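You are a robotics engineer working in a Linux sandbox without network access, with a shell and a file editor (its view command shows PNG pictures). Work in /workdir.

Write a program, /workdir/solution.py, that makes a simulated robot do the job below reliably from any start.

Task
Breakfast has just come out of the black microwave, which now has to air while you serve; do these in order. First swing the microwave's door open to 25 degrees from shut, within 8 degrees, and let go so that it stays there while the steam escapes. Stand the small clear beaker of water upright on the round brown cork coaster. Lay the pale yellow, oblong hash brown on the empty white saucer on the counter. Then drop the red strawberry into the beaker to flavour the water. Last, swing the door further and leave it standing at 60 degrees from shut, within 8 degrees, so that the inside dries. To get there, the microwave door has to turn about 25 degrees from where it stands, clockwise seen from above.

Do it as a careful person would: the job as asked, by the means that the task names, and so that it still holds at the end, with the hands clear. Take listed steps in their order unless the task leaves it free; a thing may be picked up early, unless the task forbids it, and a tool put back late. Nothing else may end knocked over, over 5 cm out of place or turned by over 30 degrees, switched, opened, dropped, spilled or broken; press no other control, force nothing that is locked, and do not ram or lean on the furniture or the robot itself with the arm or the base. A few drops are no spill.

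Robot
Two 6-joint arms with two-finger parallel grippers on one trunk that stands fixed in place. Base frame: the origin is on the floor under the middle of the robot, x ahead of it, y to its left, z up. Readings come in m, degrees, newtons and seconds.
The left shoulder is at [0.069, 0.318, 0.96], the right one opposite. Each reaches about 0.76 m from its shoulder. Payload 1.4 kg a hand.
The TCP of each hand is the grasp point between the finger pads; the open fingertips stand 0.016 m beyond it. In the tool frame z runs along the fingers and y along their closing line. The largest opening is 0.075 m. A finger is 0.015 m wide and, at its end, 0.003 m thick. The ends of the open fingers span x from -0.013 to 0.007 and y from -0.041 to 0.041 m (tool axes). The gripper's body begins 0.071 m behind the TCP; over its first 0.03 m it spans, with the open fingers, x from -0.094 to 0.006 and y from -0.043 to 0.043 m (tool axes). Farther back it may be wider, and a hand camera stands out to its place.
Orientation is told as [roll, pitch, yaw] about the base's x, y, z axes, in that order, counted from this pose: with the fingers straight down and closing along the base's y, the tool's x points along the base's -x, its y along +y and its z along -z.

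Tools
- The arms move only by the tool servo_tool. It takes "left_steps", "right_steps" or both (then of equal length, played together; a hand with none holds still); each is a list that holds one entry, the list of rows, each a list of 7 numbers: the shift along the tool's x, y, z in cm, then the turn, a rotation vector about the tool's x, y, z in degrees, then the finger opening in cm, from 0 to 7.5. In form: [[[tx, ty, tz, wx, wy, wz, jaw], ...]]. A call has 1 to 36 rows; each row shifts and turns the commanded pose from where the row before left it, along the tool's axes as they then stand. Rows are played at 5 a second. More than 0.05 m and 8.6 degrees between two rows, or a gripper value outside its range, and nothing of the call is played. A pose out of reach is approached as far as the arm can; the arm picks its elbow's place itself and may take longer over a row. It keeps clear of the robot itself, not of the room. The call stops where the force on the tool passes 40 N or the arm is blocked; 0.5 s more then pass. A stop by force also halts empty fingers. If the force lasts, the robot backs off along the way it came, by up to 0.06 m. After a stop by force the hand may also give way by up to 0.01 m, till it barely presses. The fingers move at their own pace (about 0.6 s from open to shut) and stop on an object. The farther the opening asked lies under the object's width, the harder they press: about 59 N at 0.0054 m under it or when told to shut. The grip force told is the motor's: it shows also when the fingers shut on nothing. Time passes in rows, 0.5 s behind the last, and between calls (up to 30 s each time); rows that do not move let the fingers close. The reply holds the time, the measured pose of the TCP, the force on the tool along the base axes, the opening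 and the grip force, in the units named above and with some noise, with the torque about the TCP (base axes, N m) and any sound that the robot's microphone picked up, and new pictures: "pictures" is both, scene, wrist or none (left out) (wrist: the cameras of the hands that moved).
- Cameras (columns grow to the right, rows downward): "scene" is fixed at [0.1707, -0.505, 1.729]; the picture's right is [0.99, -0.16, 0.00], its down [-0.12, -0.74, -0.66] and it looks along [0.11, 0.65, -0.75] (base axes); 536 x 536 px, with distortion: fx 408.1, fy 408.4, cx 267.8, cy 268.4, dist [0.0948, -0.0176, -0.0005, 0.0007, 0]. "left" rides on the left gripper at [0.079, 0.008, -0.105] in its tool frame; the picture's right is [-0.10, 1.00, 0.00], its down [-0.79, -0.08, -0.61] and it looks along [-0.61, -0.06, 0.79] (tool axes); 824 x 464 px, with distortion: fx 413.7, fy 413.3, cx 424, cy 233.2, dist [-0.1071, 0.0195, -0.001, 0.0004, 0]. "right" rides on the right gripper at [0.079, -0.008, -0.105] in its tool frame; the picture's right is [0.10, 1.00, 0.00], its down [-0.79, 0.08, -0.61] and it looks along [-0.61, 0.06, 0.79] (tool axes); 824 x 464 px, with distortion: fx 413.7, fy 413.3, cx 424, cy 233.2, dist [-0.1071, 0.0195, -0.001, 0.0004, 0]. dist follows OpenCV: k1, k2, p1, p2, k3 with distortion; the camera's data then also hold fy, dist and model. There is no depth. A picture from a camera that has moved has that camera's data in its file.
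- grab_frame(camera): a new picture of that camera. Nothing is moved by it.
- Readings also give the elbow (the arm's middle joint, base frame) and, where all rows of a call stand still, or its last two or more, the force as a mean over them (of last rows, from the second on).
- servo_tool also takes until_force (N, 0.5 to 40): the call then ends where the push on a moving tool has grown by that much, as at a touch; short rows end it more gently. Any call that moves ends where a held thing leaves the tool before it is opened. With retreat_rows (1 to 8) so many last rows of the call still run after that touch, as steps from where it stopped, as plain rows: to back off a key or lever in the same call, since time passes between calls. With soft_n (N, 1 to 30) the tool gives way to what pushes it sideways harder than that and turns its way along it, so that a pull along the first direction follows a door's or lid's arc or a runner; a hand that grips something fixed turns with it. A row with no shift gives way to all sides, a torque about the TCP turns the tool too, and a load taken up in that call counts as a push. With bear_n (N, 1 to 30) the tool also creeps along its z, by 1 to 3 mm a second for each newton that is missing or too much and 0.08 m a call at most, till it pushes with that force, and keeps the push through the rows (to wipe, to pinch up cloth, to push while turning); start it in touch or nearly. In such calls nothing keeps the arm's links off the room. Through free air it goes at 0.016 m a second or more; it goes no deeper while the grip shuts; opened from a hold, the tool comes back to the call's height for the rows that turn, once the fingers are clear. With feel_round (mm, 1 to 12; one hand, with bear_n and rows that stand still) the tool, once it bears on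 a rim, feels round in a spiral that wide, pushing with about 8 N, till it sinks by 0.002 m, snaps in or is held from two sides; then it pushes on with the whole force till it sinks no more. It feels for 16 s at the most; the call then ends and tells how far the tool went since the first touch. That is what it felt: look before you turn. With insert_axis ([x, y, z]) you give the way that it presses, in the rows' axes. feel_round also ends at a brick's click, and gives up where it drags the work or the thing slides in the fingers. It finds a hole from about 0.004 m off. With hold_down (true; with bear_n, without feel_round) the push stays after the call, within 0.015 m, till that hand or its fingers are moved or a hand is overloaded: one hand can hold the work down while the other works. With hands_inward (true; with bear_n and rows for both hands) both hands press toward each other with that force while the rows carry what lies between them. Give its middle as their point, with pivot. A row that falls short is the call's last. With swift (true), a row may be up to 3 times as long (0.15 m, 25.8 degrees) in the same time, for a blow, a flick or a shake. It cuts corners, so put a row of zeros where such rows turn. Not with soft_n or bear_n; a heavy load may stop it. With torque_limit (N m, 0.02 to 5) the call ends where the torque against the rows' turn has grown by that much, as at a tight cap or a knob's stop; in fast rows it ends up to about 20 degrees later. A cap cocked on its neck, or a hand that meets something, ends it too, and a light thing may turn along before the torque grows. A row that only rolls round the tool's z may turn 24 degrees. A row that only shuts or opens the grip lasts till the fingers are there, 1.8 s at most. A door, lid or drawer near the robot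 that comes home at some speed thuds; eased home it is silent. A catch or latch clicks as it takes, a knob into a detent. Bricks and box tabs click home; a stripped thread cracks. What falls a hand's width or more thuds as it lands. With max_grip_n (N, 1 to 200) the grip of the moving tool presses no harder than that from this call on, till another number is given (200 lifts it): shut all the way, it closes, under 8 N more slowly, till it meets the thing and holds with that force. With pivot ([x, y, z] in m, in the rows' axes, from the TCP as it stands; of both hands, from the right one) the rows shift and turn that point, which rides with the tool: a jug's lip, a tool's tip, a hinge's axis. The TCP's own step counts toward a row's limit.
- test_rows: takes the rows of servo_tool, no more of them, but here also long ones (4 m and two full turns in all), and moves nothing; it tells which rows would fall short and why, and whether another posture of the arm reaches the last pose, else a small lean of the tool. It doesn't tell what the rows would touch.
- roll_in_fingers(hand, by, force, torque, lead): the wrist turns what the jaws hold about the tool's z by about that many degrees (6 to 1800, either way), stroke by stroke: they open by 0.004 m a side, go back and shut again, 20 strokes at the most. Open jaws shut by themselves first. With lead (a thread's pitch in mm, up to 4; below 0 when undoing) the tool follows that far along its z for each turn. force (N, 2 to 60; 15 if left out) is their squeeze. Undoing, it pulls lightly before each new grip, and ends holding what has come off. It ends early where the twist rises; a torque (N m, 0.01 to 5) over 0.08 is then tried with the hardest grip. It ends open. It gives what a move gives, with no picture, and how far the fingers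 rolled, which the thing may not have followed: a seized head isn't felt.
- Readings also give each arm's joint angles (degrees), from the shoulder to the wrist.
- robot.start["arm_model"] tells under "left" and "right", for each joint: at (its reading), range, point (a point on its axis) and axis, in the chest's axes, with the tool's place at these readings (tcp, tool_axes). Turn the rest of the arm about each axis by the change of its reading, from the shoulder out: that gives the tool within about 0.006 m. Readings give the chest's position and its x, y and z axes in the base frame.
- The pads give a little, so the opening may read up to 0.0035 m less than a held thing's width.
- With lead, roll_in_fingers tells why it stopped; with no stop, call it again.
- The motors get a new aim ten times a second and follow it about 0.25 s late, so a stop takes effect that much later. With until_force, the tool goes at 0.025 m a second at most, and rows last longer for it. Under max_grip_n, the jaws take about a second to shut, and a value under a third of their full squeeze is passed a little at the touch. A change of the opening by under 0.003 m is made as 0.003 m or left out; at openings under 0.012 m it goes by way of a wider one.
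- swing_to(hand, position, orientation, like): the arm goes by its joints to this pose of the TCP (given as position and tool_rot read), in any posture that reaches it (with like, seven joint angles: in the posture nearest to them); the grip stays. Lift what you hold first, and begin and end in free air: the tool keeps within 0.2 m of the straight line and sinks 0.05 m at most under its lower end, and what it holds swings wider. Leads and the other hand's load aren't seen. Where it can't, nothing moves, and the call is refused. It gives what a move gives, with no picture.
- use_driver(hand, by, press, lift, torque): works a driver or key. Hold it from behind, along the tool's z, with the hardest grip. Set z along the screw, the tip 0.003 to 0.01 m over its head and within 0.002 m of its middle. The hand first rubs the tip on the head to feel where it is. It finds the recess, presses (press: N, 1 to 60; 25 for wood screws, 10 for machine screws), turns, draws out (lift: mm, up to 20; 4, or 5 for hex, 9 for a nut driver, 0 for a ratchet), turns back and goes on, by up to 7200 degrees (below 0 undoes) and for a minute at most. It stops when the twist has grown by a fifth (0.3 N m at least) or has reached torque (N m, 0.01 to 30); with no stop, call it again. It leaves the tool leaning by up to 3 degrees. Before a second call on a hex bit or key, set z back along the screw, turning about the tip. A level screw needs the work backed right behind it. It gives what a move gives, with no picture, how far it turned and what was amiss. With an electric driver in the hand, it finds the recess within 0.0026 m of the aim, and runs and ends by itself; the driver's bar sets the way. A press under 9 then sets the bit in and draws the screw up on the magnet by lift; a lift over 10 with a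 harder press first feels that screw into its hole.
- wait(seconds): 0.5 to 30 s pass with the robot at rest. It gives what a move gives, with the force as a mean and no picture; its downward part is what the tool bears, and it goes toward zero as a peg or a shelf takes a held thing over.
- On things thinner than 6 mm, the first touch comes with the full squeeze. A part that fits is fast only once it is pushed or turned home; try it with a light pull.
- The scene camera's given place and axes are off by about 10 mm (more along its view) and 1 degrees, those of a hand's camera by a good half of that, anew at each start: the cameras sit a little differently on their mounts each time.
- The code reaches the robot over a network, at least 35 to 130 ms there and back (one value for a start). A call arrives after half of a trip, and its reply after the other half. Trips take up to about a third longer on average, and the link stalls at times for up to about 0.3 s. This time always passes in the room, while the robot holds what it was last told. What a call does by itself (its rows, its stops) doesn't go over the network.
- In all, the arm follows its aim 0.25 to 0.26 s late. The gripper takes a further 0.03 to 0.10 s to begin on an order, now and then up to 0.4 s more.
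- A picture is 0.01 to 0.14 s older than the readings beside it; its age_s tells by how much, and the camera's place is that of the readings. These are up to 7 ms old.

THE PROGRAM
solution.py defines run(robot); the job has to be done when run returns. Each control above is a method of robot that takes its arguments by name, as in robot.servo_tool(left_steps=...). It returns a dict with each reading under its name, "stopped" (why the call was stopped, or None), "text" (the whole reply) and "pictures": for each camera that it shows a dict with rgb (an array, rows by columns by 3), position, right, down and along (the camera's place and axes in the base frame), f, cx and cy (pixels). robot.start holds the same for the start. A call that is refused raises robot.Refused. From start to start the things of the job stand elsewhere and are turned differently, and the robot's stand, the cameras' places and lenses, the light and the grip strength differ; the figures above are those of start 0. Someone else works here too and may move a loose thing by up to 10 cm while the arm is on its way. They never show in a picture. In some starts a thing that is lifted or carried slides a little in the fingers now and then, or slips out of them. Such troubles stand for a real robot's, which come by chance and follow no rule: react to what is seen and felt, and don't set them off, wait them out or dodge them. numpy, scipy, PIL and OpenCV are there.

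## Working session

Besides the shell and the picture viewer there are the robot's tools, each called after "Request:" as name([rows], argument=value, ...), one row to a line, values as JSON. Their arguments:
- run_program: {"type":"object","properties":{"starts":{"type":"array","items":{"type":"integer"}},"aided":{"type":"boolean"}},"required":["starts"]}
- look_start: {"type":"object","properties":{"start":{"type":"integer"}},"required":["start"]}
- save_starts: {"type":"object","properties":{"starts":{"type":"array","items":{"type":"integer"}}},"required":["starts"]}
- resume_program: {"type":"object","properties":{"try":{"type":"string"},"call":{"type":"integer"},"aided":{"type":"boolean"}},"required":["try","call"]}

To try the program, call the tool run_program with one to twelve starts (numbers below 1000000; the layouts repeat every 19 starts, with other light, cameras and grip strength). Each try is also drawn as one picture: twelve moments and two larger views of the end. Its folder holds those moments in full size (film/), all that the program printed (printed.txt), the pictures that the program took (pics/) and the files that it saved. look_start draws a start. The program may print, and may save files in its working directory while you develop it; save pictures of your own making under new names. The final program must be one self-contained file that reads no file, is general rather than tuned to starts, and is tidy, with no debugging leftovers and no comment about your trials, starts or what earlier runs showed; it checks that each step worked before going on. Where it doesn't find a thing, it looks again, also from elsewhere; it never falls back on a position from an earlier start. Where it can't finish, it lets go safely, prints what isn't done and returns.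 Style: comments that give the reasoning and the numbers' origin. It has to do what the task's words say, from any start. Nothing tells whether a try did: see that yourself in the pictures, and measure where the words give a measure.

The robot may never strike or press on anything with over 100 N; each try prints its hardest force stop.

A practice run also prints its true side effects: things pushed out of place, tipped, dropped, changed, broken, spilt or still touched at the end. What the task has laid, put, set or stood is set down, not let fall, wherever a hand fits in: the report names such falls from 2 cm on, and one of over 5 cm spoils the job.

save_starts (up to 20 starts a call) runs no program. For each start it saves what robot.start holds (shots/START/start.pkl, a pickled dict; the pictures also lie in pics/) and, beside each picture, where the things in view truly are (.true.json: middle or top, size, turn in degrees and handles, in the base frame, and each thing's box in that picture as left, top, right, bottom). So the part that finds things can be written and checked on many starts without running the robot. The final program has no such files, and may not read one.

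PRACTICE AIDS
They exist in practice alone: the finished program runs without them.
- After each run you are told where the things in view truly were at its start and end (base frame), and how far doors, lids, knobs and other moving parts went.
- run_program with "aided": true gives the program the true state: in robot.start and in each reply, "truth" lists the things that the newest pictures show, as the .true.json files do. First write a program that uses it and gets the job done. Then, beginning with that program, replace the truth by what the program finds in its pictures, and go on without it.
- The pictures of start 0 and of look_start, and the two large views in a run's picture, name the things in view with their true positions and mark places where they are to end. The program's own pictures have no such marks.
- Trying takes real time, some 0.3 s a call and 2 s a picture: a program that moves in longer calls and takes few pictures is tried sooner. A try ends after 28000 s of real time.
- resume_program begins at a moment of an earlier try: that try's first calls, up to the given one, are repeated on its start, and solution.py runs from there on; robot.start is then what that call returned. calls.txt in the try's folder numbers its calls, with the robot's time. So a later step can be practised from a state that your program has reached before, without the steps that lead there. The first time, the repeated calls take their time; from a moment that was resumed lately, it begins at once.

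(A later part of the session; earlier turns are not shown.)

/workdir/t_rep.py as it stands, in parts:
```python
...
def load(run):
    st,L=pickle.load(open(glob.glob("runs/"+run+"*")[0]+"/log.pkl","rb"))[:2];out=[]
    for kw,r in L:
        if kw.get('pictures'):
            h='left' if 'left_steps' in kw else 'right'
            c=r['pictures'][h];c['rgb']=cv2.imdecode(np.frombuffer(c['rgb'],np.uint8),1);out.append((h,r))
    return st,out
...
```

```bash
cd /workdir && awk '/LOOK 16 /,/LOOK 25 /' runs/010_start6/log.txt | cut -c1-200; cat src/z_dev.py
```

```text
LOOK 16 r lev 0.8484 door 23.2 coas v0.4 s0.96 f1.0 x1[1, -2]| sauc v0.5 s1.00 f1.0 x2[-2, -3]| stra v0.9 s0.95 f0.9 x0[0, 0]| beak v1.0 s0.77 f0.5 x1[5, -1]|  
>> pick_up hash brown
 #69 t118.9 r n15 jaw7.5 [ 0.2387 -0.2603  1.0389] err [-0.3  0.7  0.5] 0.6 F [1.8, 1.6, 1.9] gap 0.075 0.1   
 #70 t123.7 l n16 jaw7.5 [0.5345 0.107  0.9172] err [ 0.8 -1.1  3.3] 0.6 F [-11.4, 3.4, -1.8] gap 0.0745 0.2   
 #71 t124.8 l n2 jaw6.8 [0.535  0.107  0.9177] err [ 1.3 -1.1  3.8] 0.7 F [0.5, 0.6, 2.0] gap 0.0676 0.0   
 #72 t125.6 l n1 jaw6.8 [0.5349 0.107  0.9177] err [ 1.2 -1.1  3.8] 0.7 F [1.2, 0.7, 0.4] gap 0.0676 0.0   
LOOK 17 l lev 0.8482 door 23.3 coas v0.3 s1.00 f0.9 x1[2, -2]| hash v1.0 s0.89 f1.0 x2[1, -2]|  
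 #73 t127.5 l n5 jaw6.8 [0.5348 0.1024 0.8985] err [ 0.2 -1.5  4.3] 0.5 F [-2.0, 1.1, 0.9] gap 0.0676 0.0 {'until_force': 22.0}  
 #74 t128.3 l n1 jaw6.8 [0.5347 0.104  0.8952] err [0.1 0.1 1. ] 0.5 F [-3.5, 1.2, 0.6] gap 0.0676 0.1   
 #75 t129.0 l n1 jaw6.8 [0.5347 0.1039 0.8952] err [ 0.1 -0.   1. ] 0.5 F [-1.8, 0.6, 0.3] gap 0.0676 0.0   
LOOK 18 l lev 0.8483 door 23.3 coas v0.3 s1.00 f0.9 x0[2, -2]| hash v1.0 s0.94 f1.0 x0[1, -2]|  
 #76 t130.9 l n5 jaw6.8 [0.5368 0.1    0.8791] err [ 0.7 -0.6  2.7] 0.8 F [-0.2, 0.2, 1.2] gap 0.0676 0.1 {'until_force': 22.0}  
 #77 t131.7 l n1 jaw6.8 [0.536  0.1004 0.8769] err [-0.1 -0.2  0.5] 0.1 F [-11.9, 4.1, -1.4] gap 0.0676 0.0   
 #78 t132.5 l n1 jaw6.8 [0.5363 0.1009 0.877 ] err [0.2 0.3 0.6] 0.2 F [-6.8, 1.0, -0.8] gap 0.0676 0.1   
LOOK 19 l lev 0.8484 door 23.3 coas v0.3 s1.00 f0.9 x1[2, -2]| hash v1.0 s0.91 f1.0 x0[0, -1]|  
 #79 t133.8 l n3 jaw6.8 [0.5366 0.1011 0.8773] err [ 0.6 -0.   0.9] 0.2 F [-4.0, 1.4, 0.5] gap 0.0676 0.0 {'until_force': 22.0}  
JAW 0 left true [0.5357 0.1013 0.8724] h81 t12 lean-6 z-level 0.0240
 #80 t137.2 l n10 jaw0.0 [0.5357 0.1008 0.8761] err [-0.3 -0.3 -0.3] 0.5 F [-4.4, 0.6, 0.4] gap 0.0533 4.6 {'max_grip_n': 3.0}  
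 #81 t139.7 l n10 jaw0.0 [0.5357 0.1008 0.8761] err [-0.3 -0.3 -0.3] 0.5 F [-5.6, 0.8, -0.1] gap 0.0533 3.9 {'max_grip_n': 3.0}  
>> set_down 
 #82 t141.5 l n6 jaw0.0 [0.5347 0.1014 0.8971] err [-1.   0.6 -4. ] 0.7 F [-4.5, 0.8, -2.2] gap 0.0533 4.1   
 #83 t142.3 l n1 jaw0.0 [0.5346 0.1016 0.8984] err [-1.1  0.8 -2.7] 0.6 F [-5.4, 1.1, -3.7] gap 0.0533 3.9   
 #84 t143.0 l n1 jaw0.0 [0.5347 0.1015 0.8986] err [-1.   0.7 -2.5] 0.5 F [-3.8, 0.8, -2.3] gap 0.0533 4.1   
LOOK 20 l lev 0.8485 door 23.3 coas v0.3 s1.00 f1.0 x2[2, -1]|  HELD hash brown [ 5.5  0.3 28.5] rot [-2. -7. 83.] v0.8 s0.88 true [array([-1.,  0.,  5.])]
 #85 t152.2 l n33 jaw0.0 [0.4106 0.2515 0.9052] err [ 2.2  1.  -4.3] 0.5 F [5.9, -0.8, -0.2] gap 0.0533 4.0   
 #86 t152.9 l n1 jaw0.0 [0.4095 0.2508 0.9072] err [ 1.1  0.3 -2.3] 0.3 F [6.5, -1.1, -0.3] gap 0.0533 3.9   
 #87 t153.7 l n1 jaw0.0 [0.4097 0.2504 0.9081] err [ 1.3 -0.1 -1.4] 0.3 F [6.0, -1.0, -0.3] gap 0.0533 3.7   
LOOK 21 l lev 0.8484 door 23.5 coas v0.7 s0.98 f0.9 x3[1, -1]| sauc v0.6 s1.00 f0.4 x7[-1, -1]| stra v0.5 s0.77 f0.9 x1[1, 1]| beak v0.7 s0.98 f-0.3 x9[4, -4]|  HELD hash brown [ 4.5  0.  27.3] rot [ 
>> let_go 
 #88 t155.7 l n5 jaw0.0 [0.4087 0.2539 0.892 ] err [-0.1 -0.   2.1] 0.8 F [-5.9, 0.1, -0.5] gap 0.0533 4.1   
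 #89 t156.4 l n1 jaw0.0 [0.4095 0.2536 0.8902] err [ 0.7 -0.3  0.3] 0.5 F [-6.1, 0.9, -1.5] gap 0.0533 3.7   
 #90 t158.0 l n5 jaw0.0 [0.4082 0.2538 0.8826] err [-0.6 -0.1  3.7] 0.1 F [0.5, 0.1, 1.8] gap 0.0533 3.4   
JAW 0.063 left true [0.4101 0.2547 0.8867] h-6 t18 lean-0 z-level 0.0383
 #91 t159.2 l n2 jaw6.3 [0.4079 0.2533 0.8817] err [-0.9 -0.6  2.8] 0.2 F [-2.9, 0.5, -0.2] gap 0.0632 0.1   
 #92 t160.7 l n7 jaw6.3 [0.4174 0.2531 0.9009] err [ -2.6   0.2 -15.1] 1.1 F [-2.4, -0.2, 0.5] gap 0.0632 0.0   
 #93 t161.9 l n2 jaw7.5 [0.4201 0.2528 0.9009] err [  0.1  -0.1 -15.1] 1.4 F [-3.6, -0.3, -0.8] gap 0.075 0.1   
>> confirm 
 #94 t162.7 l n1 jaw7.5 [0.4201 0.2528 0.9008] err [  0.1  -0.1 -15.2] 1.4 F [-3.5, -0.4, -0.6] gap 0.075 0.0   
LOOK 22 l lev 0.8487 door 23.4 coas v0.8 s0.96 f1.0 x6[2, 0]| sauc v0.7 s0.81 f0.5 x2[-1, -1]| hash v1.0 s0.92 f0.9 x0[-2, 0]| stra v0.5 s0.88 f0.9 x3[1, 2]| beak v0.5 s0.97 f-0.3 x0[3, -4]|  
>> pick_up strawberry
 #95 t181.3 l n29 jaw7.5 [ 0.5245 -0.0052  0.896 ] err [ -5.6   0.4 -16.8] 0.5 F [6.0, -3.3, 1.6] gap 0.075 0.0   
 #96 t183.2 l n2 jaw5.5 [ 0.5254 -0.0053  0.8967] err [ -4.7   0.3 -16.1] 0.3 F [5.1, -3.3, 1.2] gap 0.054 0.0   
 #97 t184.0 l n1 jaw5.5 [ 0.5253 -0.0053  0.8967] err [ -4.8   0.3 -16.1] 0.3 F [6.0, -3.0, 0.9] gap 0.054 0.1   
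LOOK 23 l lev 0.8488 door 23.4 stra v1.0 s0.88 f0.8 x2[1, 2]|  
 #98 t186.2 l n5 jaw5.5 [ 0.5298 -0.0189  0.8871] err [-3.2 -1.  -7.7] 0.7 F [7.1, -1.7, 1.4] gap 0.054 0.2 {'until_force': 22.0}  
 #99 t187.0 l n1 jaw5.5 [ 0.5288 -0.0143  0.8799] err [ -4.2   3.6 -14.9] 0.7 F [0.8, -0.2, 0.6] gap 0.054 0.0   
 #100 t187.7 l n1 jaw5.5 [ 0.5281 -0.0147  0.879 ] err [ -4.9   3.2 -15.8] 1.1 F [2.7, -1.1, 0.9] gap 0.054 0.0   
 #101 t188.5 l n1 jaw5.5 [ 0.5276 -0.0153  0.8787] err [ -5.4   2.6 -16.1] 0.9 F [-1.6, 0.9, 1.1] gap 0.054 0.1   
 #102 t189.3 l n1 jaw5.5 [ 0.5274 -0.0148  0.8782] err [ -5.6   3.1 -16.6] 1.2 F [-1.3, 0.9, 0.6] gap 0.054 0.0   
 #103 t190.0 l n1 jaw5.5 [ 0.5275 -0.0148  0.878 ] err [ -5.5   3.1 -16.8] 1.2 F [-2.1, 0.3, 0.7] gap 0.054 0.1   
LOOK 24 l lev 0.8487 door 23.4 stra v1.0 s0.88 f0.7 x7[2, 2]|  
 #104 t192.2 l n5 jaw5.5 [ 0.5307 -0.0207  0.8724] err [-8.1  7.1 -2.2] 1.3 F [-8.5, 5.0, 4.7] gap 0.054 0.0 {'until_force': 22.0}  
 #105 t193.0 l n1 jaw5.5 [ 0.5306 -0.0206  0.8724] err [-8.2  7.2 -2.2] 1.2 F [-10.3, 6.5, 3.2] gap 0.054 0.1   
 #106 t193.7 l n1 jaw5.5 [ 0.5306 -0.0207  0.8725] err [-8.2  7.1 -2.1] 1.3 F [-9.5, 7.3, 4.3] gap 0.054 0.0   
 #107 t194.5 l n1 jaw5.5 [ 0.5307 -0.021   0.8727] err [-8.1  6.8 -1.9] 1.3 F [-1.0, 2.0, 6.8] gap 0.054 0.1   
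 #108 t195.3 l n1 jaw5.5 [ 0.5306 -0.0212  0.8727] err [-8.2  6.6 -1.9] 1.3 F [-1.1, 3.0, 5.9] gap 0.054 0.1   
 #109 t196.0 l n1 jaw5.5 [ 0.5306 -0.0212  0.8727] err [-8.2  6.6 -1.9] 1.4 F [-2.4, 3.4, 5.6] gap 0.054 0.1   
LOOK 25 l lev 0.8487 door 23.4 stra v1.0 s0.91 f0.8 x7[1, 1]|  
# ------------------------------------------------------------ development logging (not final)
import pickle, time, traceback
np.set_printoptions(precision=4, suppress=True, linewidth=200)
_LOG = []; _SNAP = []; _F = None; _T = {}; _N = [0]; _JOB = []
_NAME = {'cork coaster': COASTER, 'side saucer': SAUCER, 'hash brown': HASH_BROWN, 'strawberry': STRAWBERRY, 'water beaker': BEAKER}
def _log(*a):
    print(*a, file=_F, flush=True)
class _Proxy:
    def __init__(s, r): s.r = r; s.start = r.start; s.Refused = r.Refused; s.n = 0; s.note(r.start)
    def note(s, r):
        for t in r.get('truth') or []: _T[t['name']] = t
    def servo_tool(s, **kw):
        h = 'left' if 'left_steps' in kw else 'right'; rows = np.array(kw[h + '_steps'][0])
        r = s.r.servo_tool(**kw); s.n += 1; s.note(r); _LOG.append((kw, r))
        extra = [l for l in r['text'].split('\n') if not l.startswith(('left', 'right', 'time', 'chest', 'truth'))]
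        hand = [x for x in _JOB[0].hands if x.name == h][0]
        p = np.array(r[h + '_position'])
        _log(' #%d t%.1f %s n%d jaw%.1f' % (s.n, r['time'], h[0], len(rows), rows[-1, 6]), p, 'err', ((p - hand.wanted[0]) * 1000).round(1), '%.1f' % np.degrees(norm(turn_between(hand.wanted[1], Rotation.from_euler('xyz', r[h + '_tool_rot'], degrees=True).as_matrix() @ FINGERS_DOWN))), 'F', r[h + '_force'], 'gap', r[h + '_finger_gap'], r[h + '_grip_force'],
             {k: v for k, v in kw.items() if 'steps' not in k and k != 'pictures'} or '', r['stopped'] or '', ' / '.join(extra)[:200])
        return r
def _draw(view, m, held):
    im = np.array(view.picture['rgb']).copy()
    for sh in [t.shape for t in m.standing()] + ([HANDLE, DOOR] if m.oven.known else []):
        P = m.points(sh)
        if view.depth(P).min() > .02: cv2.polylines(im, [(cv2.convexHull(view.project(P).astype(np.float32)) * 16).astype(np.int32)], True, (0, 255, 255), 1, cv2.LINE_AA, 4)
    for s in view.sightings + held:
        for e in getattr(s, 'edges', []): cv2.circle(im, tuple(int(x) for x in e * 16), 20, (255, 0, 255) if s in held else (0, 255, 0), -1, cv2.LINE_AA, 4)
    cv2.drawContours(im, cv2.findContours((view.free < .5).astype('uint8'), cv2.RETR_LIST, cv2.CHAIN_APPROX_SIMPLE)[0], -1, (255, 0, 0), 1)
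    cv2.putText(im, str(_N[0]), (5, 25), 0, .9, (255, 255, 0), 2)
    cv2.imwrite('ov_%02d.jpg' % _N[0], im[..., ::-1], [1, 88])
_look = Job.look
def _look2(self, hand, shot=None):
    m = self.world; shot = shot or hand.photograph()
    _SNAP.append(dict(state=m.state.copy(), cov=m.covariance.copy(), things={t.name: {k: v for k, v in vars(t).items() if k != 'shape'} for t in [*m.things.values(), m.oven]}, looked=dict(m.looked_from), colour=dict(m.counter_colour),
                      side=hand.side, mount=hand.mount, load=hand.load and (hand.load[0].name, *hand.load[1:]), shot=shot, truth=dict(_T)))
    view = _look(self, hand, shot); _N[0] += 1
    held = [view.held] if hasattr(view, 'held') else []
    _draw(view, m, held)
    err = {sh: ((m.place(sh)[:2] - _T[n]['centre'][:2] - (about_z(_T[n]['yaw'])[:2, 0] * .0046 if sh is STRAWBERRY else 0)) * 1000).round().astype(int).tolist() for n, sh in _NAME.items() if n in _T}
    _log('LOOK', _N[0], hand.name[0], 'lev %.4f door %.1f' % (m.level, m.door_angle), ' '.join('%s v%.1f s%.2f f%.1f x%.0f%s|' % (s.shape.name[:4], s.visible, s.support, s.filled, s.surprise, err.get(s.shape, '')) for s in view.sightings),
         'LOST ' + str([t.name for t in m.things.values() if not t.known]) if not all(t.known for t in m.things.values()) else '',
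         'HELD %s %s rot %s %s' % (hand.load[0].name, (hand.load[1] * 1000).round(1), np.degrees(turn_between(np.eye(3), hand.pose[1] @ hand.load[2])).round(), 'v%.1f s%.2f true %s' % (held[0].visible, held[0].support, [((np.array(_T[n]['centre']) - hand.pose[0] - hand.pose[1] @ (hand.load[1] + hand.load[2] @ (sh.points.min(0) + sh.points.max(0)) / 2)) * 1000).round() for n, sh in _NAME.items() if sh is hand.load[0] and n in _T])) if hand.load else '')
    return view
Job.look = _look2
def _wrap(cls, name, show=lambda a: ''):
    f = getattr(cls, name)
    def g(self, *a, **k):
        _log('>>', name, show(a))
        try: return f(self, *a, **k)
        except Trouble as t: _log('!!', name, t); raise
    setattr(cls, name, g)
for _n in ('pull_door', 'set_down', 'let_go', 'inspect', 'see_door', 'look_around', 'put_aside', 'recover', 'confirm'): _wrap(Job, _n)
_wrap(Job, 'pick_up', lambda a: a[0].name)
_ib = Map.in_beaker
def _ib2(self, view):
    r = _ib(self, view); _log('RED %.3f' % view.redness); return r
Map.in_beaker = _ib2
_sj = Hand.set_jaw
def _sj2(self, o, **k):
    if o == 0 or self.jaw == 0:
        p, R = self.pose; y = R[:, 1]
        _log('JAW', o, self.name, 'true', p, 'h%.0f t%.0f lean%.0f' % (np.degrees(np.arctan2(-y[0], y[1])), np.degrees(np.arccos(-R[2, 2])), np.degrees(np.arcsin(y[2]))), 'z-level %.4f' % (p[2] - self.world.level))
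    return _sj(self, o, **k)
Hand.set_jaw = _sj2
_init = Job.__init__
def _init2(self, robot):
    _init(self, robot); _JOB[:] = [self]
Job.__init__ = _init2
_run = run
def run(robot):
    global _F
    _F = open('log.txt', 'w'); _LOG.clear(); _SNAP.clear(); _N[0] = 0; _T.clear(); t0 = time.time()
    try: _run(_Proxy(robot))
    except Exception:
        _log(traceback.format_exc()); print('CRASH', traceback.format_exc()[-300:])
    finally:
        for kw, r in [(None, robot.start)] + _LOG:
            for c in (r.get('pictures') or {}).values():
                if not isinstance(c['rgb'], bytes): c['rgb'] = cv2.imencode('.png', np.array(c['rgb']))[1].tobytes()
        pickle.dump((robot.start, _LOG, _SNAP), open('log.pkl', 'wb')); _log('END %.0fs' % (time.time() - t0)); _F.close()
```

```bash
cd /workdir && cat > tmp_a.py <<'EOF'
import pickle, numpy as np
np.set_printoptions(precision=3, suppress=True, linewidth=200)
start, calls, snaps = pickle.load(open('runs/010_start6/log.pkl','rb'))
for n in (90,91,92,93,98,99,100,101):
    kw, r = calls[n-1]
    print('----', n, {k:v for k,v in kw.items() if 'steps' not in k})
    print(np.array(kw['left_steps'][0]))
    print('stopped', r['stopped'], '|', [l for l in r['text'].split('\n') if not l.startswith(('right','chest','truth'))])
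EOF
python tmp_a.py | cut -c1-600; sed -n 90,103p runs/010_start6/calls.txt | cut -c1-250
```

```text
---- 90 {}
[[-0.067  0.007  0.207  0.    -0.047  0.002  0.   ]
 [-0.131  0.013  0.412  0.    -0.098  0.004  0.   ]
 [-0.062  0.015  0.403 -0.008  0.105 -0.005  0.   ]
 [-0.066  0.007  0.235 -0.003  0.    -0.     0.   ]
 [-0.033  0.004  0.118 -0.002  0.    -0.     0.   ]]
stopped None | ['time: 158.0', 'left_position: [0.4082, 0.2538, 0.8826]', 'left_tool_rot: [-2.3, 15.8, -4.3]', 'left_force: [0.5, 0.1, 1.8]', 'left_ft_torque: [-0.03, 0.06, 0.01]', 'left_finger_gap: 0.0533', 'left_grip_force: 3.4', 'left_joint angles: [6.0, 46.0, 0.0, 67.3, 82.5, 87.2, 1.7]', 'left_elbow: [0.269, 0.278, 1.1429]', "left joints allow a turn about the tool's z of: [120.0, -120.0]"]
---- 91 {}
[[0.  0.  0.  0.  0.  0.  6.3]
 [0.  0.  0.  0.  0.  0.  6.3]]
stopped None | ['time: 159.2', 'left_position: [0.4079, 0.2533, 0.8817]', 'left_tool_rot: [-2.3, 16.0, -4.3]', 'left_force: [-2.9, 0.5, -0.2]', 'left_mean force: [-2.39, 0.25, 1.02]', 'left_ft_torque: [0.01, 0.06, -0.02]', 'left_finger_gap: 0.0632', 'left_grip_force: 0.1', 'left_joint angles: [6.1, 46.1, 0.0, 67.3, 82.5, 87.2, 1.7]', 'left_elbow: [0.269, 0.278, 1.1429]', "left joints allow a turn about the tool's z of: [120.0, -120.0]"]
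---- 92 {}
[[-0.037  0.041 -0.462  0.237 -0.204 -0.219  6.3  ]
 [ 0.045 -0.02  -0.526  0.002  0.123 -0.     6.3  ]
 [-0.009 -0.032 -0.775  0.008 -0.001  0.007  6.3  ]
 [-0.01  -0.032 -0.775  0.005 -0.001  0.004  6.3  ]
 [-0.01  -0.032 -0.775  0.001 -0.     0.001  6.3  ]
 [-0.007 -0.022 -0.516 -0.002 -0.    -0.002  6.3  ]
 [-0.003 -0.011 -0.258 -0.002 -0.    -0.001  6.3  ]]
stopped None | ['time: 160.7', 'left_position: [0.4174, 0.2531, 0.9009]', 'left_tool_rot: [-2.4, 14.7, -4.1]', 'left_force: [-2.4, -0.2, 0.5]', 'left_ft_torque: [0.02, -0.07, -0.04]', 'left_finger_gap: 0.0632', 'left_grip_force: 0.0', 'left_joint angles: [6.0, 46.7, 0.0, 61.4, 86.6, 87.2, 1.8]', 'left_elbow: [0.271, 0.278, 1.141]', 'left hand out of reach, approached as far as the arm can: row 5 (row 5: joint 4 at its end (1 is at the shoulder); short by 0.006 m and 0.0 degrees)', "left joints allow a turn about the tool's z of: [120.0, -120.0]"]
---- 93 {}
[[0.  0.  0.  0.  0.  0.  7.5]
 [0.  0.  0.  0.  0.  0.  7.5]]
stopped None | ['time: 161.9', 'left_position: [0.4201, 0.2528, 0.9009]', 'left_tool_rot: [-2.4, 14.4, -4.1]', 'left_force: [-3.6, -0.3, -0.8]', 'left_mean force: [-5.28, 0.05, -1.0]', 'left_ft_torque: [-0.01, -0.16, 0.02]', 'left_finger_gap: 0.075', 'left_grip_force: 0.1', 'left_joint angles: [6.0, 47.0, 0.0, 60.7, 86.6, 87.2, 1.8]', 'left_elbow: [0.2719, 0.2782, 1.14]', "left joints allow a turn about the tool's z of: [120.0, -120.0]"]
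---- 98 {'until_force': 22.0}
[[ 0.128 -0.027  0.438  0.115  0.163 -0.193  5.5  ]
 [ 0.162 -0.034  0.764  0.144  0.193 -0.196  5.5  ]
 [-0.201  0.005  0.625 -0.148 -0.308  0.106  5.5  ]
 [-0.072 -0.02   0.45  -0.046 -0.121  0.033  5.5  ]
 [-0.    -0.023  0.244  0.006 -0.011 -0.005  5.5  ]]
stopped None | ['time: 186.2', 'left_position: [0.5298, -0.0189, 0.8871]', 'left_tool_rot: [-0.9, -35.0, -66.1]', 'left_force: [7.1, -1.7, 1.4]', 'left_ft_torque: [0.06, 0.07, -0.07]', 'left_finger_gap: 0.054', 'left_grip_force: 0.2', 'left_joint angles: [30.5, 53.4, 0.0, 51.4, 46.1, 69.7, -30.6]', 'left_elbow: [0.26, 0.182, 1.1172]', "left joints allow a turn about the tool's z of: [80.0, -150.0]"]
---- 99 {}
[[ 0.865  0.175  0.125  0.982  1.374 -0.271  5.5  ]]
stopped None | ['time: 187.0', 'left_position: [0.5288, -0.0143, 0.8799]', 'left_tool_rot: [-1.6, -33.8, -66.0]', 'left_force: [0.8, -0.2, 0.6]', 'left_ft_torque: [0.01, 0.01, 0.08]', 'left_finger_gap: 0.054', 'left_grip_force: 0.0', 'left_joint angles: [30.1, 54.3, 0.0, 50.8, 47.3, 69.7, -31.3]', 'left_elbow: [0.263, 0.1821, 1.114]', "left joints allow a turn about the tool's z of: [80.0, -150.0]"]
---- 100 {}
[[ 0.081 -0.21   0.251  0.371  0.121 -0.574  5.5  ]]
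stopped None | ['time: 187.7', 'left_position: [0.5281, -0.0147, 0.879]', 'left_tool_rot: [-2.1, -33.6, -65.4]', 'left_force: [2.7, -1.1, 0.9]', 'left_ft_torque: [0.03, 0.01, 0.03]', 'left_finger_gap: 0.054', 'left_grip_force: 0.0', 'left_joint angles: [30.2, 54.5, 0.0, 50.6, 47.5, 69.6, -30.9]', 'left_elbow: [0.263, 0.1819, 1.113]', "left joints allow a turn about the tool's z of: [80.0, -150.0]"]
---- 101 {}
[[-0.043 -0.051  0.023  0.14  -0.064  0.401  5.5  ]]
stopped None | ['time: 188.5', 'left_position: [0.5276, -0.0153, 0.8787]', 'left_tool_rot: [-1.9, -33.7, -65.9]', 'left_force: [-1.6, 0.9, 1.1]', 'left_ft_torque: [0.0, 0.0, 0.03]', 'left_finger_gap: 0.054', 'left_grip_force: 0.1', 'left_joint angles: [30.2, 54.5, 0.0, 50.6, 47.5, 69.5, -31.2]', 'left_elbow: [0.263, 0.1819, 1.113]', "left joints allow a turn about the tool's z of: [80.0, -150.0]"]
90 158.0 s servo_tool
91 159.2 s servo_tool
92 160.7 s servo_tool
93 161.9 s servo_tool
94 162.7 s servo_tool
95 181.3 s servo_tool
96 183.2 s servo_tool
97 184.0 s servo_tool
98 186.2 s servo_tool
99 187.0 s servo_tool
100 187.7 s servo_tool
101 188.5 s servo_tool
102 189.3 s servo_tool
103 190.0 s servo_tool
```

```bash
cd /workdir && cat src/a_geom.py | sed -n 60,191p; cat > tmp_a.py <<'EOF'
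import pickle, numpy as np, glob, re, collections
np.set_printoptions(precision=3, suppress=True, linewidth=200)
kinds = collections.Counter()
for d in sorted(glob.glob('runs/00[6-9]_*')+glob.glob('runs/01*')):
    try: start, calls, snaps = pickle.load(open(d+'/log.pkl','rb'))
    except Exception as e: continue
    for n,(kw,r) in enumerate(calls):
        for l in r['text'].split('\n'):
            if re.match(r'(left|right)_|time|chest|truth|(left|right) joints allow', l): continue
            k = re.sub(r'[-\d.]+','N',l)[:110]; kinds[k]+=1
            if 'reach' in l: print(d, n+1, l[:200], r[l.split()[0]+'_joint angles'])
for k,v in kinds.most_common(): print(v,k)
print(start['arm_model']['left'])
print([k for k in r.keys()])
EOF
python tmp_a.py | cut -c1-1500
```

```text
    return np.linalg.norm(a, axis=-1)


def grid(*axes):
    """All combinations of the given values, one flat array for each."""
    return [a.ravel() for a in np.meshgrid(*axes, indexing="ij")]


def straight(start, end, shares):
    """The poses at these shares of the straight way between two poses."""
    shares = np.asarray(shares)[:, None]
    return (start[0] + shares * (end[0] - start[0]),
            turn(shares * turn_between(start[1], end[1])) @ start[1])


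def joined(poses):
    """One array of positions and one of axes from a list of such pairs."""
    return np.concatenate([pose[0] for pose in poses]), np.concatenate([pose[1] for pose in poses])


def backed_off(pose, distance):
    """The tool pose drawn back along its fingers."""
    return pose[0] - distance * pose[1][..., 2], pose[1]


def raised(pose, height):
    return pose[0] + height * UP, pose[1]


def heading_of(axes):
    return np.degrees(np.arctan2(axes[..., 1, 0], axes[..., 0, 0]))


# --------------------------------------------------------------------------- kinematics
# Link lengths and ranges are those of robot.start["arm_model"], turned back to zero angles.
# The third of its seven joints is fixed and left out. side is +1 (left) or -1 (right).

SHOULDER = np.array([0.06, 0.30, 0.96])  # on the first joint's axis
SHOULDER_AHEAD, UPPER_ARM, FOREARM, FOREARM_ASIDE, WRIST_LINK = 0.02, 0.264, 0.245, 0.06, 0.074
WRIST_TO_TCP = np.array([0.044, 0.0, 0.1663])  # tool axes
# The given ranges, cut short of the stretched elbow and wrist, where the arm gets unsteady.
JOINT_LOW = np.array([-145.0, -85.0, 26.0, -86.0, 14.0, -116.0])
JOINT_HIGH = np.array([170.0, 115.0, 170.0, 86.5, 166.0, 116.0])


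class Chain:
    """The places and axes of an arm's joints at the joint angles q (one row per posture)."""

    def __init__(self, side, q):
        q = np.radians(np.atleast_2d(q))
        sin, cos = (lambda a: np.sin(a)[:, None]), (lambda a: np.cos(a)[:, None])
        out = np.stack([np.cos(q[:, 0]), -side * np.sin(q[:, 0]), 0 * q[:, 0]], axis=-1)
        across = np.cross(UP, out)
        fore, pitch = q[:, 1] + q[:, 2], q[:, 1] + q[:, 2] + q[:, 3]
        link = sin(pitch) * out + cos(pitch) * UP
        self.flap = cos(pitch) * out - sin(pitch) * UP  # along the fifth joint's axis
        self.base = SHOULDER * [1, side, 1] + 0 * out
        self.shoulder = self.base + SHOULDER_AHEAD * out
        self.elbow = self.shoulder + UPPER_ARM * (sin(q[:, 1]) * out + cos(q[:, 1]) * UP)
        self.bend = self.elbow - FOREARM_ASIDE * (cos(fore) * out - sin(fore) * UP)
        self.knuckle = self.bend + FOREARM * (sin(fore) * out + cos(fore) * UP)
        self.wrist = self.knuckle + WRIST_LINK * link
        z = sin(q[:, 4]) * link - side * cos(q[:, 4]) * across
        x = cos(q[:, 5]) * self.flap - side * sin(q[:, 5]) * np.cross(z, self.flap)
        self.axes = np.stack([x, np.cross(z, x), z], axis=-1)
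        self.tcp = self.wrist + self.axes @ WRIST_TO_TCP
        self.joint_axes = np.stack([0 * out - side * UP, across, across, across,
                                    -side * self.flap, -side * z], axis=1)
        self.joint_points = np.stack([self.base, self.shoulder, self.elbow, self.knuckle,
                                      self.wrist, self.wrist], axis=1)

    def jacobian(self):
        """Turn and shift of the TCP (6 rows) for a radian of each joint (6 columns)."""
        shift = np.cross(self.joint_axes, self.tcp[:, None] - self.joint_points)
        return np.swapaxes(np.concatenate([self.joint_axes, shift], axis=-1), 1, 2)


def joints_for(side, tcp, axes):
    """Joint angles for tool poses, elbow up. Out of reach, the elbow comes out stretched."""
    wrist = tcp - axes @ WRIST_TO_TCP - SHOULDER * [1, side, 1]
    azimuth = np.arctan2(wrist[:, 1], wrist[:, 0])
    out = np.stack([np.cos(azimuth), np.sin(azimuth), 0 * azimuth], axis=-1)
    x, z = axes[..., 0], axes[..., 2]
    pitch = np.arctan2(dot(z, out), z[..., 2]) % (2 * np.pi)
    flap = np.cos(pitch)[:, None] * out - np.sin(pitch)[:, None] * UP
    q5 = np.arccos(np.clip(-side * dot(z, np.cross(UP, out)), -1, 1))
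    q6 = np.arctan2(-side * dot(np.cross(flap, x), z), dot(flap, x))
    ahead = dot(wrist, out) - SHOULDER_AHEAD - WRIST_LINK * np.sin(pitch)
    above = wrist[:, 2] - WRIST_LINK * np.cos(pitch)
    fore = np.hypot(FOREARM, FOREARM_ASIDE)
    bend = np.arccos(np.clip((ahead ** 2 + above ** 2 - UPPER_ARM ** 2 - fore ** 2)
                             / (2 * UPPER_ARM * fore), -1, 1))
    q2 = np.arctan2(ahead, above) - np.arctan2(fore * np.sin(bend), UPPER_ARM + fore * np.cos(bend))
    q3 = bend + np.arctan2(FOREARM_ASIDE, FOREARM)
    return np.degrees(np.stack([-side * azimuth, q2, q3, pitch - q2 - q3, q5, q6], axis=-1))


def joint_room(q):
    """Degrees left to the nearest joint limit; below 0 the posture can't be reached."""
    return np.minimum(q - JOINT_LOW, JOINT_HIGH - q).min(axis=-1)


# How the readings err: a sum of terms, each with a weight of unit variance that the filter
# estimates. The spreads come from comparing readings with poses fitted to pictures: the
# three wrist joints' zeros make most of the 2 to 6 degrees, and at the arm's rest posture
# they turn the tool without shifting it.
JOINT_ZERO_SPREAD = np.radians([0.3, 0.5, 0.3, 2.3, 1.4, 2.0])
REST_POSTURE = [0.0, 8.0, 118.0, 54.0, 90.0, 0.0]
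ERROR_TERMS = 17
# What these terms leave over (turn in rad, shift) changes smoothly over about 0.12 m.
LOCAL_SPREAD = np.array([0.005, 0.005, 0.005, 0.0012, 0.0012, 0.0012])
LOCAL_RANGE = 0.12


def error_terms(side, chain):
    """Turn and shift of the true tool from the read one (6 rows) for each term (columns)."""
    count = len(chain.tcp)
    jacobian = chain.jacobian()
    at_rest = Chain(side, REST_POSTURE).jacobian() * np.array([0, 0, 0, 1, 1, 1])[:, None]
    zeros = (jacobian - at_rest) * JOINT_ZERO_SPREAD
    # The hand's weight (about 10 N, 0.05 m out from the wrist) bends the wrist 1 degree per N m.
    lever = (chain.wrist + 0.05 * chain.axes[..., 2])[:, None] - chain.joint_points[:, 3:5]
    torque = dot(np.cross(lever, -10.0 * UP), chain.joint_axes[:, 3:5])
    sag = jacobian[:, :, 3:5] * np.radians(torque)[:, None]
    unit = np.broadcast_to(np.eye(3), (count, 3, 3))
    swept = np.swapaxes(np.cross(unit, (chain.tcp - chain.base)[:, None]), 1, 2)
    stand_turn = np.concatenate([unit, swept], axis=1) * np.radians(0.4)
    stand_shift = np.concatenate([0 * unit, unit], axis=1) * 0.003
    mount_turn = np.concatenate([chain.axes, 0 * unit], axis=1) * np.radians(0.4)
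    return np.concatenate([zeros, sag, stand_turn, stand_shift, mount_turn], axis=2)


runs/010_start16 91 left hand out of reach, approached as far as the arm can: row 1 (row 1: the arm can't take that pose from this posture; short by 0.0 m and 5.0 degrees) [19.3, 30.0, 0.0, 87.4, 53.7, 83.5, 16.5]
runs/010_start6 92 left hand out of reach, approached as far as the arm can: row 5 (row 5: joint 4 at its end (1 is at the shoulder); short by 0.006 m and 0.0 degrees) [6.0, 46.7, 0.0, 61.4, 86.6, 87.2, 1.8]
4 the left forearm leant on something, up to N N
3 stopped in row N (left hand): the held thing left the tool; the commanded pose is now the measured one
1 left hand out of reach, approached as far as the arm can: row N (row N: the arm can't take that pose from this
1 left hand out of reach, approached as far as the arm can: row N (row N: joint N at its end (N is at the should
{'at': [0.25, 7.79, 0.0, 118.36, 53.36, 90.67, -0.2], 'range': [[-148.0, 173.0], [-88.0, 118.0], [0.0, 0.0], [2.0, 175.0], [-88.0, 88.0], [2.0, 178.0], [-118.0, 118.0]], 'point': [[0.06, 0.3, -0.0409], [0.08, 0.2999, 0.0], [0.08, 0.2999, 0.0], [0.1158, 0.2997, 0.2616], [0.349, 0.2987, 0.1655], [0.3891, 0.2986, 0.0919], [0.3499, 0.2992, 0.0562]], 'axis': [[0.0, 0.0, -1.0], [0.0043, 1.0, 0.0], [0.0, 0.0, 0.0], [0.0043, 1.0, 0.0], [0.0043, 1.0, 0.0], [1.0, -0.0043, 0.0086], [-0.0087, -0.0117, 0.9999]], 'slides': [False, False, False, False, False, False, False], 'tcp': [0.3071, 0.301, -0.0751], 'tool_axes': [[-0.9999, 0.0078, -0.0086], [0.0077, 0.9999, 0.0117], [0.0087, 0.0117, -0.9999]]}
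['stopped', 'text', 'time', 'left_position', 'left_tool_rot', 'left_force', 'left_mean force', 'left_ft_torque', 'left_finger_gap', 'left_grip_force', 'left_joint angles', 'left_elbow', 'right_position', 'right_tool_rot', 'right_force', 'right_mean force', 'right_ft_torque', 'right_finger_gap', 'right_grip_force', 'right_joint angles', 'right_elbow', "right joints allow a turn about the tool's z of", 'chest position', 'chest axes', 'truth', 'pictures']
```

```bash
cd /workdir && grep -n 'leant' runs/*/log.txt | cut -c1-260; sed -n '/LOOK 16 /,$p' runs/010_start16/log.txt | head -75 | cut -c1-250
```

```text
runs/008_start9/log.txt:145: #99 t165.6 l n6 jaw0.0 [0.471  0.1594 0.973 ] err [-2.5  1.7 -2.3] 0.7 F [-14.5, 4.9, -7.6] gap 0.0 40.8   the left forearm leant on something, up to 16 N
runs/008_start9/log.txt:147: #100 t166.9 l n2 jaw7.5 [0.4695 0.1588 0.9728] err [-4.   1.1 -2.5] 0.9 F [-11.5, 3.3, -6.0] gap 0.075 0.0   the left forearm leant on something, up to 26 N
runs/008_start9/log.txt:149: #101 t167.7 l n1 jaw7.5 [0.4695 0.1588 0.9728] err [-4.   1.1 -2.5] 0.9 F [-11.4, 3.4, -5.5] gap 0.075 0.1   the left forearm leant on something, up to 26 N
runs/008_start9/log.txt:152: #102 t171.2 l n13 jaw7.5 [0.2418 0.3127 1.0439] err [0.4 0.4 0.1] 0.3 F [2.3, -2.2, 2.6] gap 0.075 0.0   the left forearm leant on something, up to 26 N
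LOOK 16 r lev 0.8509 door 22.0 coas v0.5 s1.00 f1.0 x1[0, -2]| sauc v0.9 s1.00 f1.4 x0[0, -2]| stra v1.0 s0.94 f0.9 x0[-1, 0]| beak v1.0 s0.80 f0.5 x0[4, -1]|  
>> pick_up hash brown
 #62 t113.3 r n16 jaw7.5 [ 0.2375 -0.2601  1.038 ] err [-1.5  1.1 -0.8] 0.3 F [0.3, 2.4, -0.8] gap 0.0749 0.1   
 #63 t117.0 l n11 jaw7.5 [0.3852 0.169  0.9064] err [-2.5  1.  -0.8] 0.4 F [-6.4, 2.9, -1.9] gap 0.0746 0.1   
 #64 t118.2 l n2 jaw6.8 [0.3851 0.1686 0.9065] err [-2.6  0.6 -0.7] 0.4 F [-2.9, 2.6, -0.3] gap 0.0676 0.1   
 #65 t119.0 l n1 jaw6.8 [0.3851 0.1685 0.9065] err [-2.6  0.5 -0.7] 0.4 F [-2.1, 2.3, -0.5] gap 0.0676 0.0   
LOOK 17 l lev 0.8511 door 21.9 sauc v0.2 s1.00 f0.7 x0[-1, -2]| beak v0.5 s0.94 f-0.1 x1[4, -1]| hash v0.9 s0.88 f1.0 x0[1, -2]|  
 #66 t120.5 l n2 jaw6.8 [0.3852 0.1685 0.9066] err [-2.5  0.5 -0.6] 0.4 F [-3.1, 2.2, -0.6] gap 0.0676 0.1   
 #67 t121.7 l n3 jaw6.8 [0.3848 0.1688 0.9061] err [-0.4  0.3 -0.5] 0.1 F [1.1, -0.3, 0.3] gap 0.0676 0.0   
 #68 t122.9 l n2 jaw7.5 [0.3849 0.1688 0.9061] err [-0.3  0.3 -0.5] 0.1 F [1.5, -1.0, 0.2] gap 0.0746 0.1   
!! pick_up the hash brown has been moved
>> pick_up hash brown
 #69 t125.7 l n11 jaw7.5 [0.2398 0.3093 1.041 ] err [-1.7 -0.9 -1. ] 0.3 F [2.1, 0.1, -0.1] gap 0.0746 0.1   
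 #70 t129.6 l n12 jaw7.5 [0.4222 0.1449 0.9105] err [-0.9  1.2  2.1] 0.4 F [-6.5, 2.4, -1.2] gap 0.0746 0.1   
 #71 t130.6 l n2 jaw6.8 [0.4221 0.1446 0.9106] err [-1.   0.9  2.2] 0.4 F [-4.4, 0.7, -0.3] gap 0.0676 0.1   
 #72 t131.4 l n1 jaw6.8 [0.4221 0.1446 0.9106] err [-1.   0.9  2.2] 0.4 F [-3.8, 2.1, -0.1] gap 0.0676 0.0   
LOOK 18 l lev 0.8511 door 21.9 hash v1.0 s0.92 f0.9 x1[1, -2]| stra v0.6 s0.95 f0.9 x2[0, -1]|  
 #73 t133.2 l n5 jaw6.8 [0.425  0.1413 0.8944] err [1.  0.  3.8] 0.4 F [1.0, 0.0, 3.5] gap 0.0676 0.0 {'until_force': 22.0}  
 #74 t134.2 l n1 jaw6.8 [0.4256 0.141  0.8942] err [ 1.6 -0.3  3.6] 0.6 F [2.0, -1.7, 4.9] gap 0.0676 0.0   
 #75 t134.9 l n1 jaw6.8 [0.4259 0.141  0.8936] err [ 1.9 -0.3  3. ] 0.7 F [-1.0, 0.6, 4.9] gap 0.0676 0.0   
 #76 t135.7 l n1 jaw6.8 [0.4264 0.1417 0.8931] err [2.4 0.4 2.5] 0.8 F [3.1, -0.6, 6.8] gap 0.0676 0.0   
 #77 t136.5 l n1 jaw6.8 [0.4255 0.1418 0.893 ] err [1.5 0.5 2.4] 0.8 F [2.5, -0.3, 5.2] gap 0.0676 0.2   
 #78 t137.3 l n1 jaw6.8 [0.4257 0.1422 0.8929] err [1.7 0.9 2.3] 0.8 F [-0.6, -0.3, 5.7] gap 0.0676 0.1   
LOOK 19 l lev 0.8511 door 21.9 hash v1.0 s0.92 f0.9 x1[1, -1]| stra v0.3 s0.90 f0.9 x1[0, 0]|  
 #79 t139.1 l n5 jaw6.8 [0.433  0.1402 0.8886] err [ 7.8  0.8 16.6] 2.9 F [-1.1, 0.5, 10.2] gap 0.0676 0.0 {'until_force': 22.0}  
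 #80 t139.9 l n1 jaw6.8 [0.435  0.1403 0.8873] err [ 9.8  0.9 15.3] 3.5 F [-0.1, -0.7, 14.2] gap 0.0673 0.1   
 #81 t140.8 l n1 jaw6.8 [0.4353 0.1413 0.8871] err [10.1  1.9 15.1] 3.8 F [-4.8, 0.9, 12.3] gap 0.0676 0.0   
 #82 t141.6 l n1 jaw6.8 [0.4345 0.14   0.8872] err [ 9.3  0.6 15.2] 3.7 F [-0.9, 0.0, 12.5] gap 0.0676 0.0   
 #83 t142.4 l n1 jaw6.8 [0.4343 0.1403 0.8872] err [ 9.1  0.9 15.2] 3.8 F [1.7, -0.8, 13.1] gap 0.0676 0.0   
 #84 t143.2 l n1 jaw6.8 [0.4348 0.1409 0.8869] err [ 9.6  1.5 14.9] 3.8 F [-0.4, 0.1, 11.8] gap 0.0676 0.0   
LOOK 20 l lev 0.8512 door 21.9 hash v1.0 s0.92 f0.9 x3[0, -1]|  
 #85 t144.6 l n3 jaw6.8 [0.4349 0.1414 0.8867] err [10.1  1.8 15.7] 3.8 F [-1.8, -0.2, 12.1] gap 0.0676 0.1 {'until_force': 22.0}  
 #86 t145.4 l n1 jaw6.8 [0.4351 0.1417 0.8867] err [10.3  2.1 15.7] 3.8 F [2.7, -1.1, 14.0] gap 0.0673 0.0   
 #87 t146.2 l n1 jaw6.8 [0.4345 0.1403 0.8868] err [ 9.7  0.7 15.8] 3.9 F [0.4, -0.6, 12.2] gap 0.0673 0.0   
 #88 t147.0 l n1 jaw6.8 [0.4353 0.142  0.8863] err [10.5  2.4 15.3] 4.0 F [-1.8, 0.2, 11.9] gap 0.0673 0.1   
 #89 t147.8 l n1 jaw6.8 [0.4351 0.1419 0.8864] err [10.3  2.3 15.4] 3.9 F [-1.0, -0.6, 12.7] gap 0.0676 0.1   
JAW 0 left true [0.4346 0.1484 0.8888] h-7 t10 lean-5 z-level 0.0376
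 #90 t154.4 l n10 jaw0.0 [0.4179 0.1447 0.8808] err [-6.9  5.1  9.8] 1.6 F [0.4, 2.1, 10.4] gap 0.0 27.9 {'max_grip_n': 3.0}  
JAW 0.068 left true [0.4176 0.151  0.8842] h-6 t8 lean-7 z-level 0.0330
 #91 t156.0 l n2 jaw6.8 [0.4197 0.1405 0.8878] err [-5.1  0.9 16.8] 2.4 F [0.4, 0.3, 3.4] gap 0.0679 0.0   
 #92 t158.0 l n7 jaw6.8 [0.3996 0.1454 0.8926] err [-19.1   2.  -13.8] 0.8 F [4.1, -1.6, 0.0] gap 0.0679 0.1   
 #93 t159.0 l n2 jaw7.5 [0.3978 0.1463 0.8925] err [-20.9   2.9 -13.9] 0.8 F [-1.0, -0.7, -1.9] gap 0.0749 0.2   
!! pick_up the fingers did not close on the hash brown
>> pick_up hash brown
 #94 t162.1 l n12 jaw7.5 [0.216  0.3052 1.0129] err [-26.1  -4.9 -29. ] 2.1 F [1.2, -1.6, -3.4] gap 0.0749 0.0   
 #95 t166.9 l n17 jaw7.5 [0.4034 0.1474 0.8924] err [-19.1   3.5 -14.3] 0.8 F [-4.9, 2.1, -1.2] gap 0.0749 0.0   
 #96 t168.1 l n2 jaw6.8 [0.4032 0.1469 0.8925] err [-19.3   3.  -14.2] 0.9 F [-3.2, 1.7, 0.0] gap 0.0679 0.0   
 #97 t168.8 l n1 jaw6.8 [0.4033 0.1469 0.8925] err [-19.2   3.  -14.2] 0.9 F [-3.0, 1.8, -0.4] gap 0.0679 0.2   
LOOK 21 l lev 0.8512 door 21.9 hash v0.8 s0.93 f0.9 x0[1, -1]|  
 #98 t170.6 l n2 jaw6.8 [0.4031 0.1468 0.8927] err [-19.4   2.9 -14. ] 0.9 F [-3.1, 1.3, 0.8] gap 0.0679 0.0   
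 #99 t172.2 l n5 jaw6.8 [0.3839 0.1506 0.8891] err [-18.4   2.2 -16. ] 0.6 F [5.1, -1.6, 1.5] gap 0.0679 0.1   
 #100 t173.4 l n2 jaw7.5 [0.3835 0.1502 0.8892] err [-18.8   1.8 -15.9] 0.6 F [3.7, -0.7, 0.5] gap 0.0749 0.0   
!! pick_up the hash brown has been moved
>> pick_up hash brown
 #101 t176.4 l n12 jaw7.5 [0.2164 0.3045 1.0139] err [-25.6  -5.6 -28. ] 2.3 F [0.9, -2.4, -0.2] gap 0.0749 0.0   
 #102 t181.1 l n16 jaw7.5 [0.3694 0.1675 0.8892] err [-18.8   0.1 -20.9] 0.5 F [-0.8, -0.8, 3.3] gap 0.0749 0.1   
 #103 t182.3 l n2 jaw6.8 [0.3692 0.1672 0.8892] err [-19.   -0.2 -20.9] 0.4 F [0.9, -0.5, 1.3] gap 0.0689 0.0   
 #104 t183.1 l n1 jaw6.8 [0.3691 0.1672 0.8892] err [-19.1  -0.2 -20.9] 0.4 F [0.3, -0.3, 2.0] gap 0.0689 0.1   
LOOK 22 l lev 0.8515 door 21.8 sauc v0.3 s0.90 f0.5 x1[0, -1]| hash v1.0 s0.88 f1.0 x7[3, -2]| beak v0.8 s0.98 f-0.1 x3[4, -2]|  
 #105 t185.0 l n5 jaw6.8 [0.3746 0.1703 0.8769] err [-19.8   2.5 -17.5] 0.7 F [-5.5, 1.1, 4.3] gap 0.0689 0.0 {'until_force': 22.0}  
 #106 t185.8 l n1 jaw6.8 [0.3878 0.1688 0.8881] err [-6.6  1.  -6.3] 2.5 F [-6.2, 1.7, -2.0] gap 0.0689 0.0   
 #107 t186.6 l n1 jaw6.8 [0.3896 0.17   0.8884] err [-4.8  2.2 -6. ] 2.6 F [-3.1, -0.2, -0.9] gap 0.0689 0.0   
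 #108 t187.4 l n1 jaw6.8 [0.3896 0.17   0.8884] err [-4.8  2.2 -6. ] 2.6 F [-2.2, 0.0, -1.1] gap 0.0689 0.1   
 #109 t188.2 l n1 jaw6.8 [0.3898 0.1705 0.8885] err [-4.6  2.7 -5.9] 2.6 F [-1.9, 0.5, -0.8] gap 0.0689 0.0   
 #110 t189.0 l n1 jaw6.8 [0.3899 0.1705 0.8886] err [-4.5  2.7 -5.8] 2.6 F [-2.5, 0.2, -0.8] gap 0.0689 0.1   
LOOK 23 l lev 0.8514 door 21.8 sauc v0.2 s0.92 f1.0 x0[0, -1]| hash v1.0 s0.95 f0.9 x1[3, -1]|  
 #111 t190.8 l n5 jaw6.8 [0.4001 0.1682 0.8781] err [-1.6  2.1  0. ] 3.3 F [-4.3, 0.2, 3.8] gap 0.0689 0.1 {'until_force': 22.0}  
 #112 t191.6 l n1 jaw6.8 [0.3994 0.167  0.8782] err [-2.3  0.9  0.1] 3.3 F [-2.1, 0.8, 2.3] gap 0.0689 0.0   
 #113 t192.4 l n1 jaw6.8 [0.3994 0.1666 0.8781] err [-2.3  0.5  0. ] 3.3 F [-4.3, 2.2, 2.0] gap 0.0689 0.1   
 #114 t193.2 l n1 jaw6.8 [0.3999 0.1678 0.8783] err [-1.8  1.7  0.2] 3.4 F [-4.9, 0.9, 3.4] gap 0.0689 0.0   
 #115 t194.0 l n1 jaw6.8 [0.3996 0.1672 0.8781] err [-2.1  1.1  0. ] 3.3 F [-3.3, 0.7, 2.4] gap 0.0689 0.0   
 #116 t194.8 l n1 jaw6.8 [0.3995 0.1669 0.8781] err [-2.2  0.8  0. ] 3.3 F [-4.7, 1.8, 3.4] gap 0.0689 0.1   
LOOK 24 l lev 0.8515 door 21.8 hash v1.0 s0.91 f0.9 x1[3, -1]|  
 #117 t196.2 l n3 jaw6.8 [0.3997 0.1666 0.8783] err [-1.4  0.9  0.4] 3.3 F [-2.2, 1.9, 2.4] gap 0.0689 0.1 {'until_force': 22.0}  
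 #118 t197.0 l n1 jaw6.8 [0.3997 0.1665 0.8782] err [-1.4  0.8  0.3] 3.3 F [-2.1, 2.1, 2.1] gap 0.0689 0.1   
```

View /workdir/runs/010_start16/film.png

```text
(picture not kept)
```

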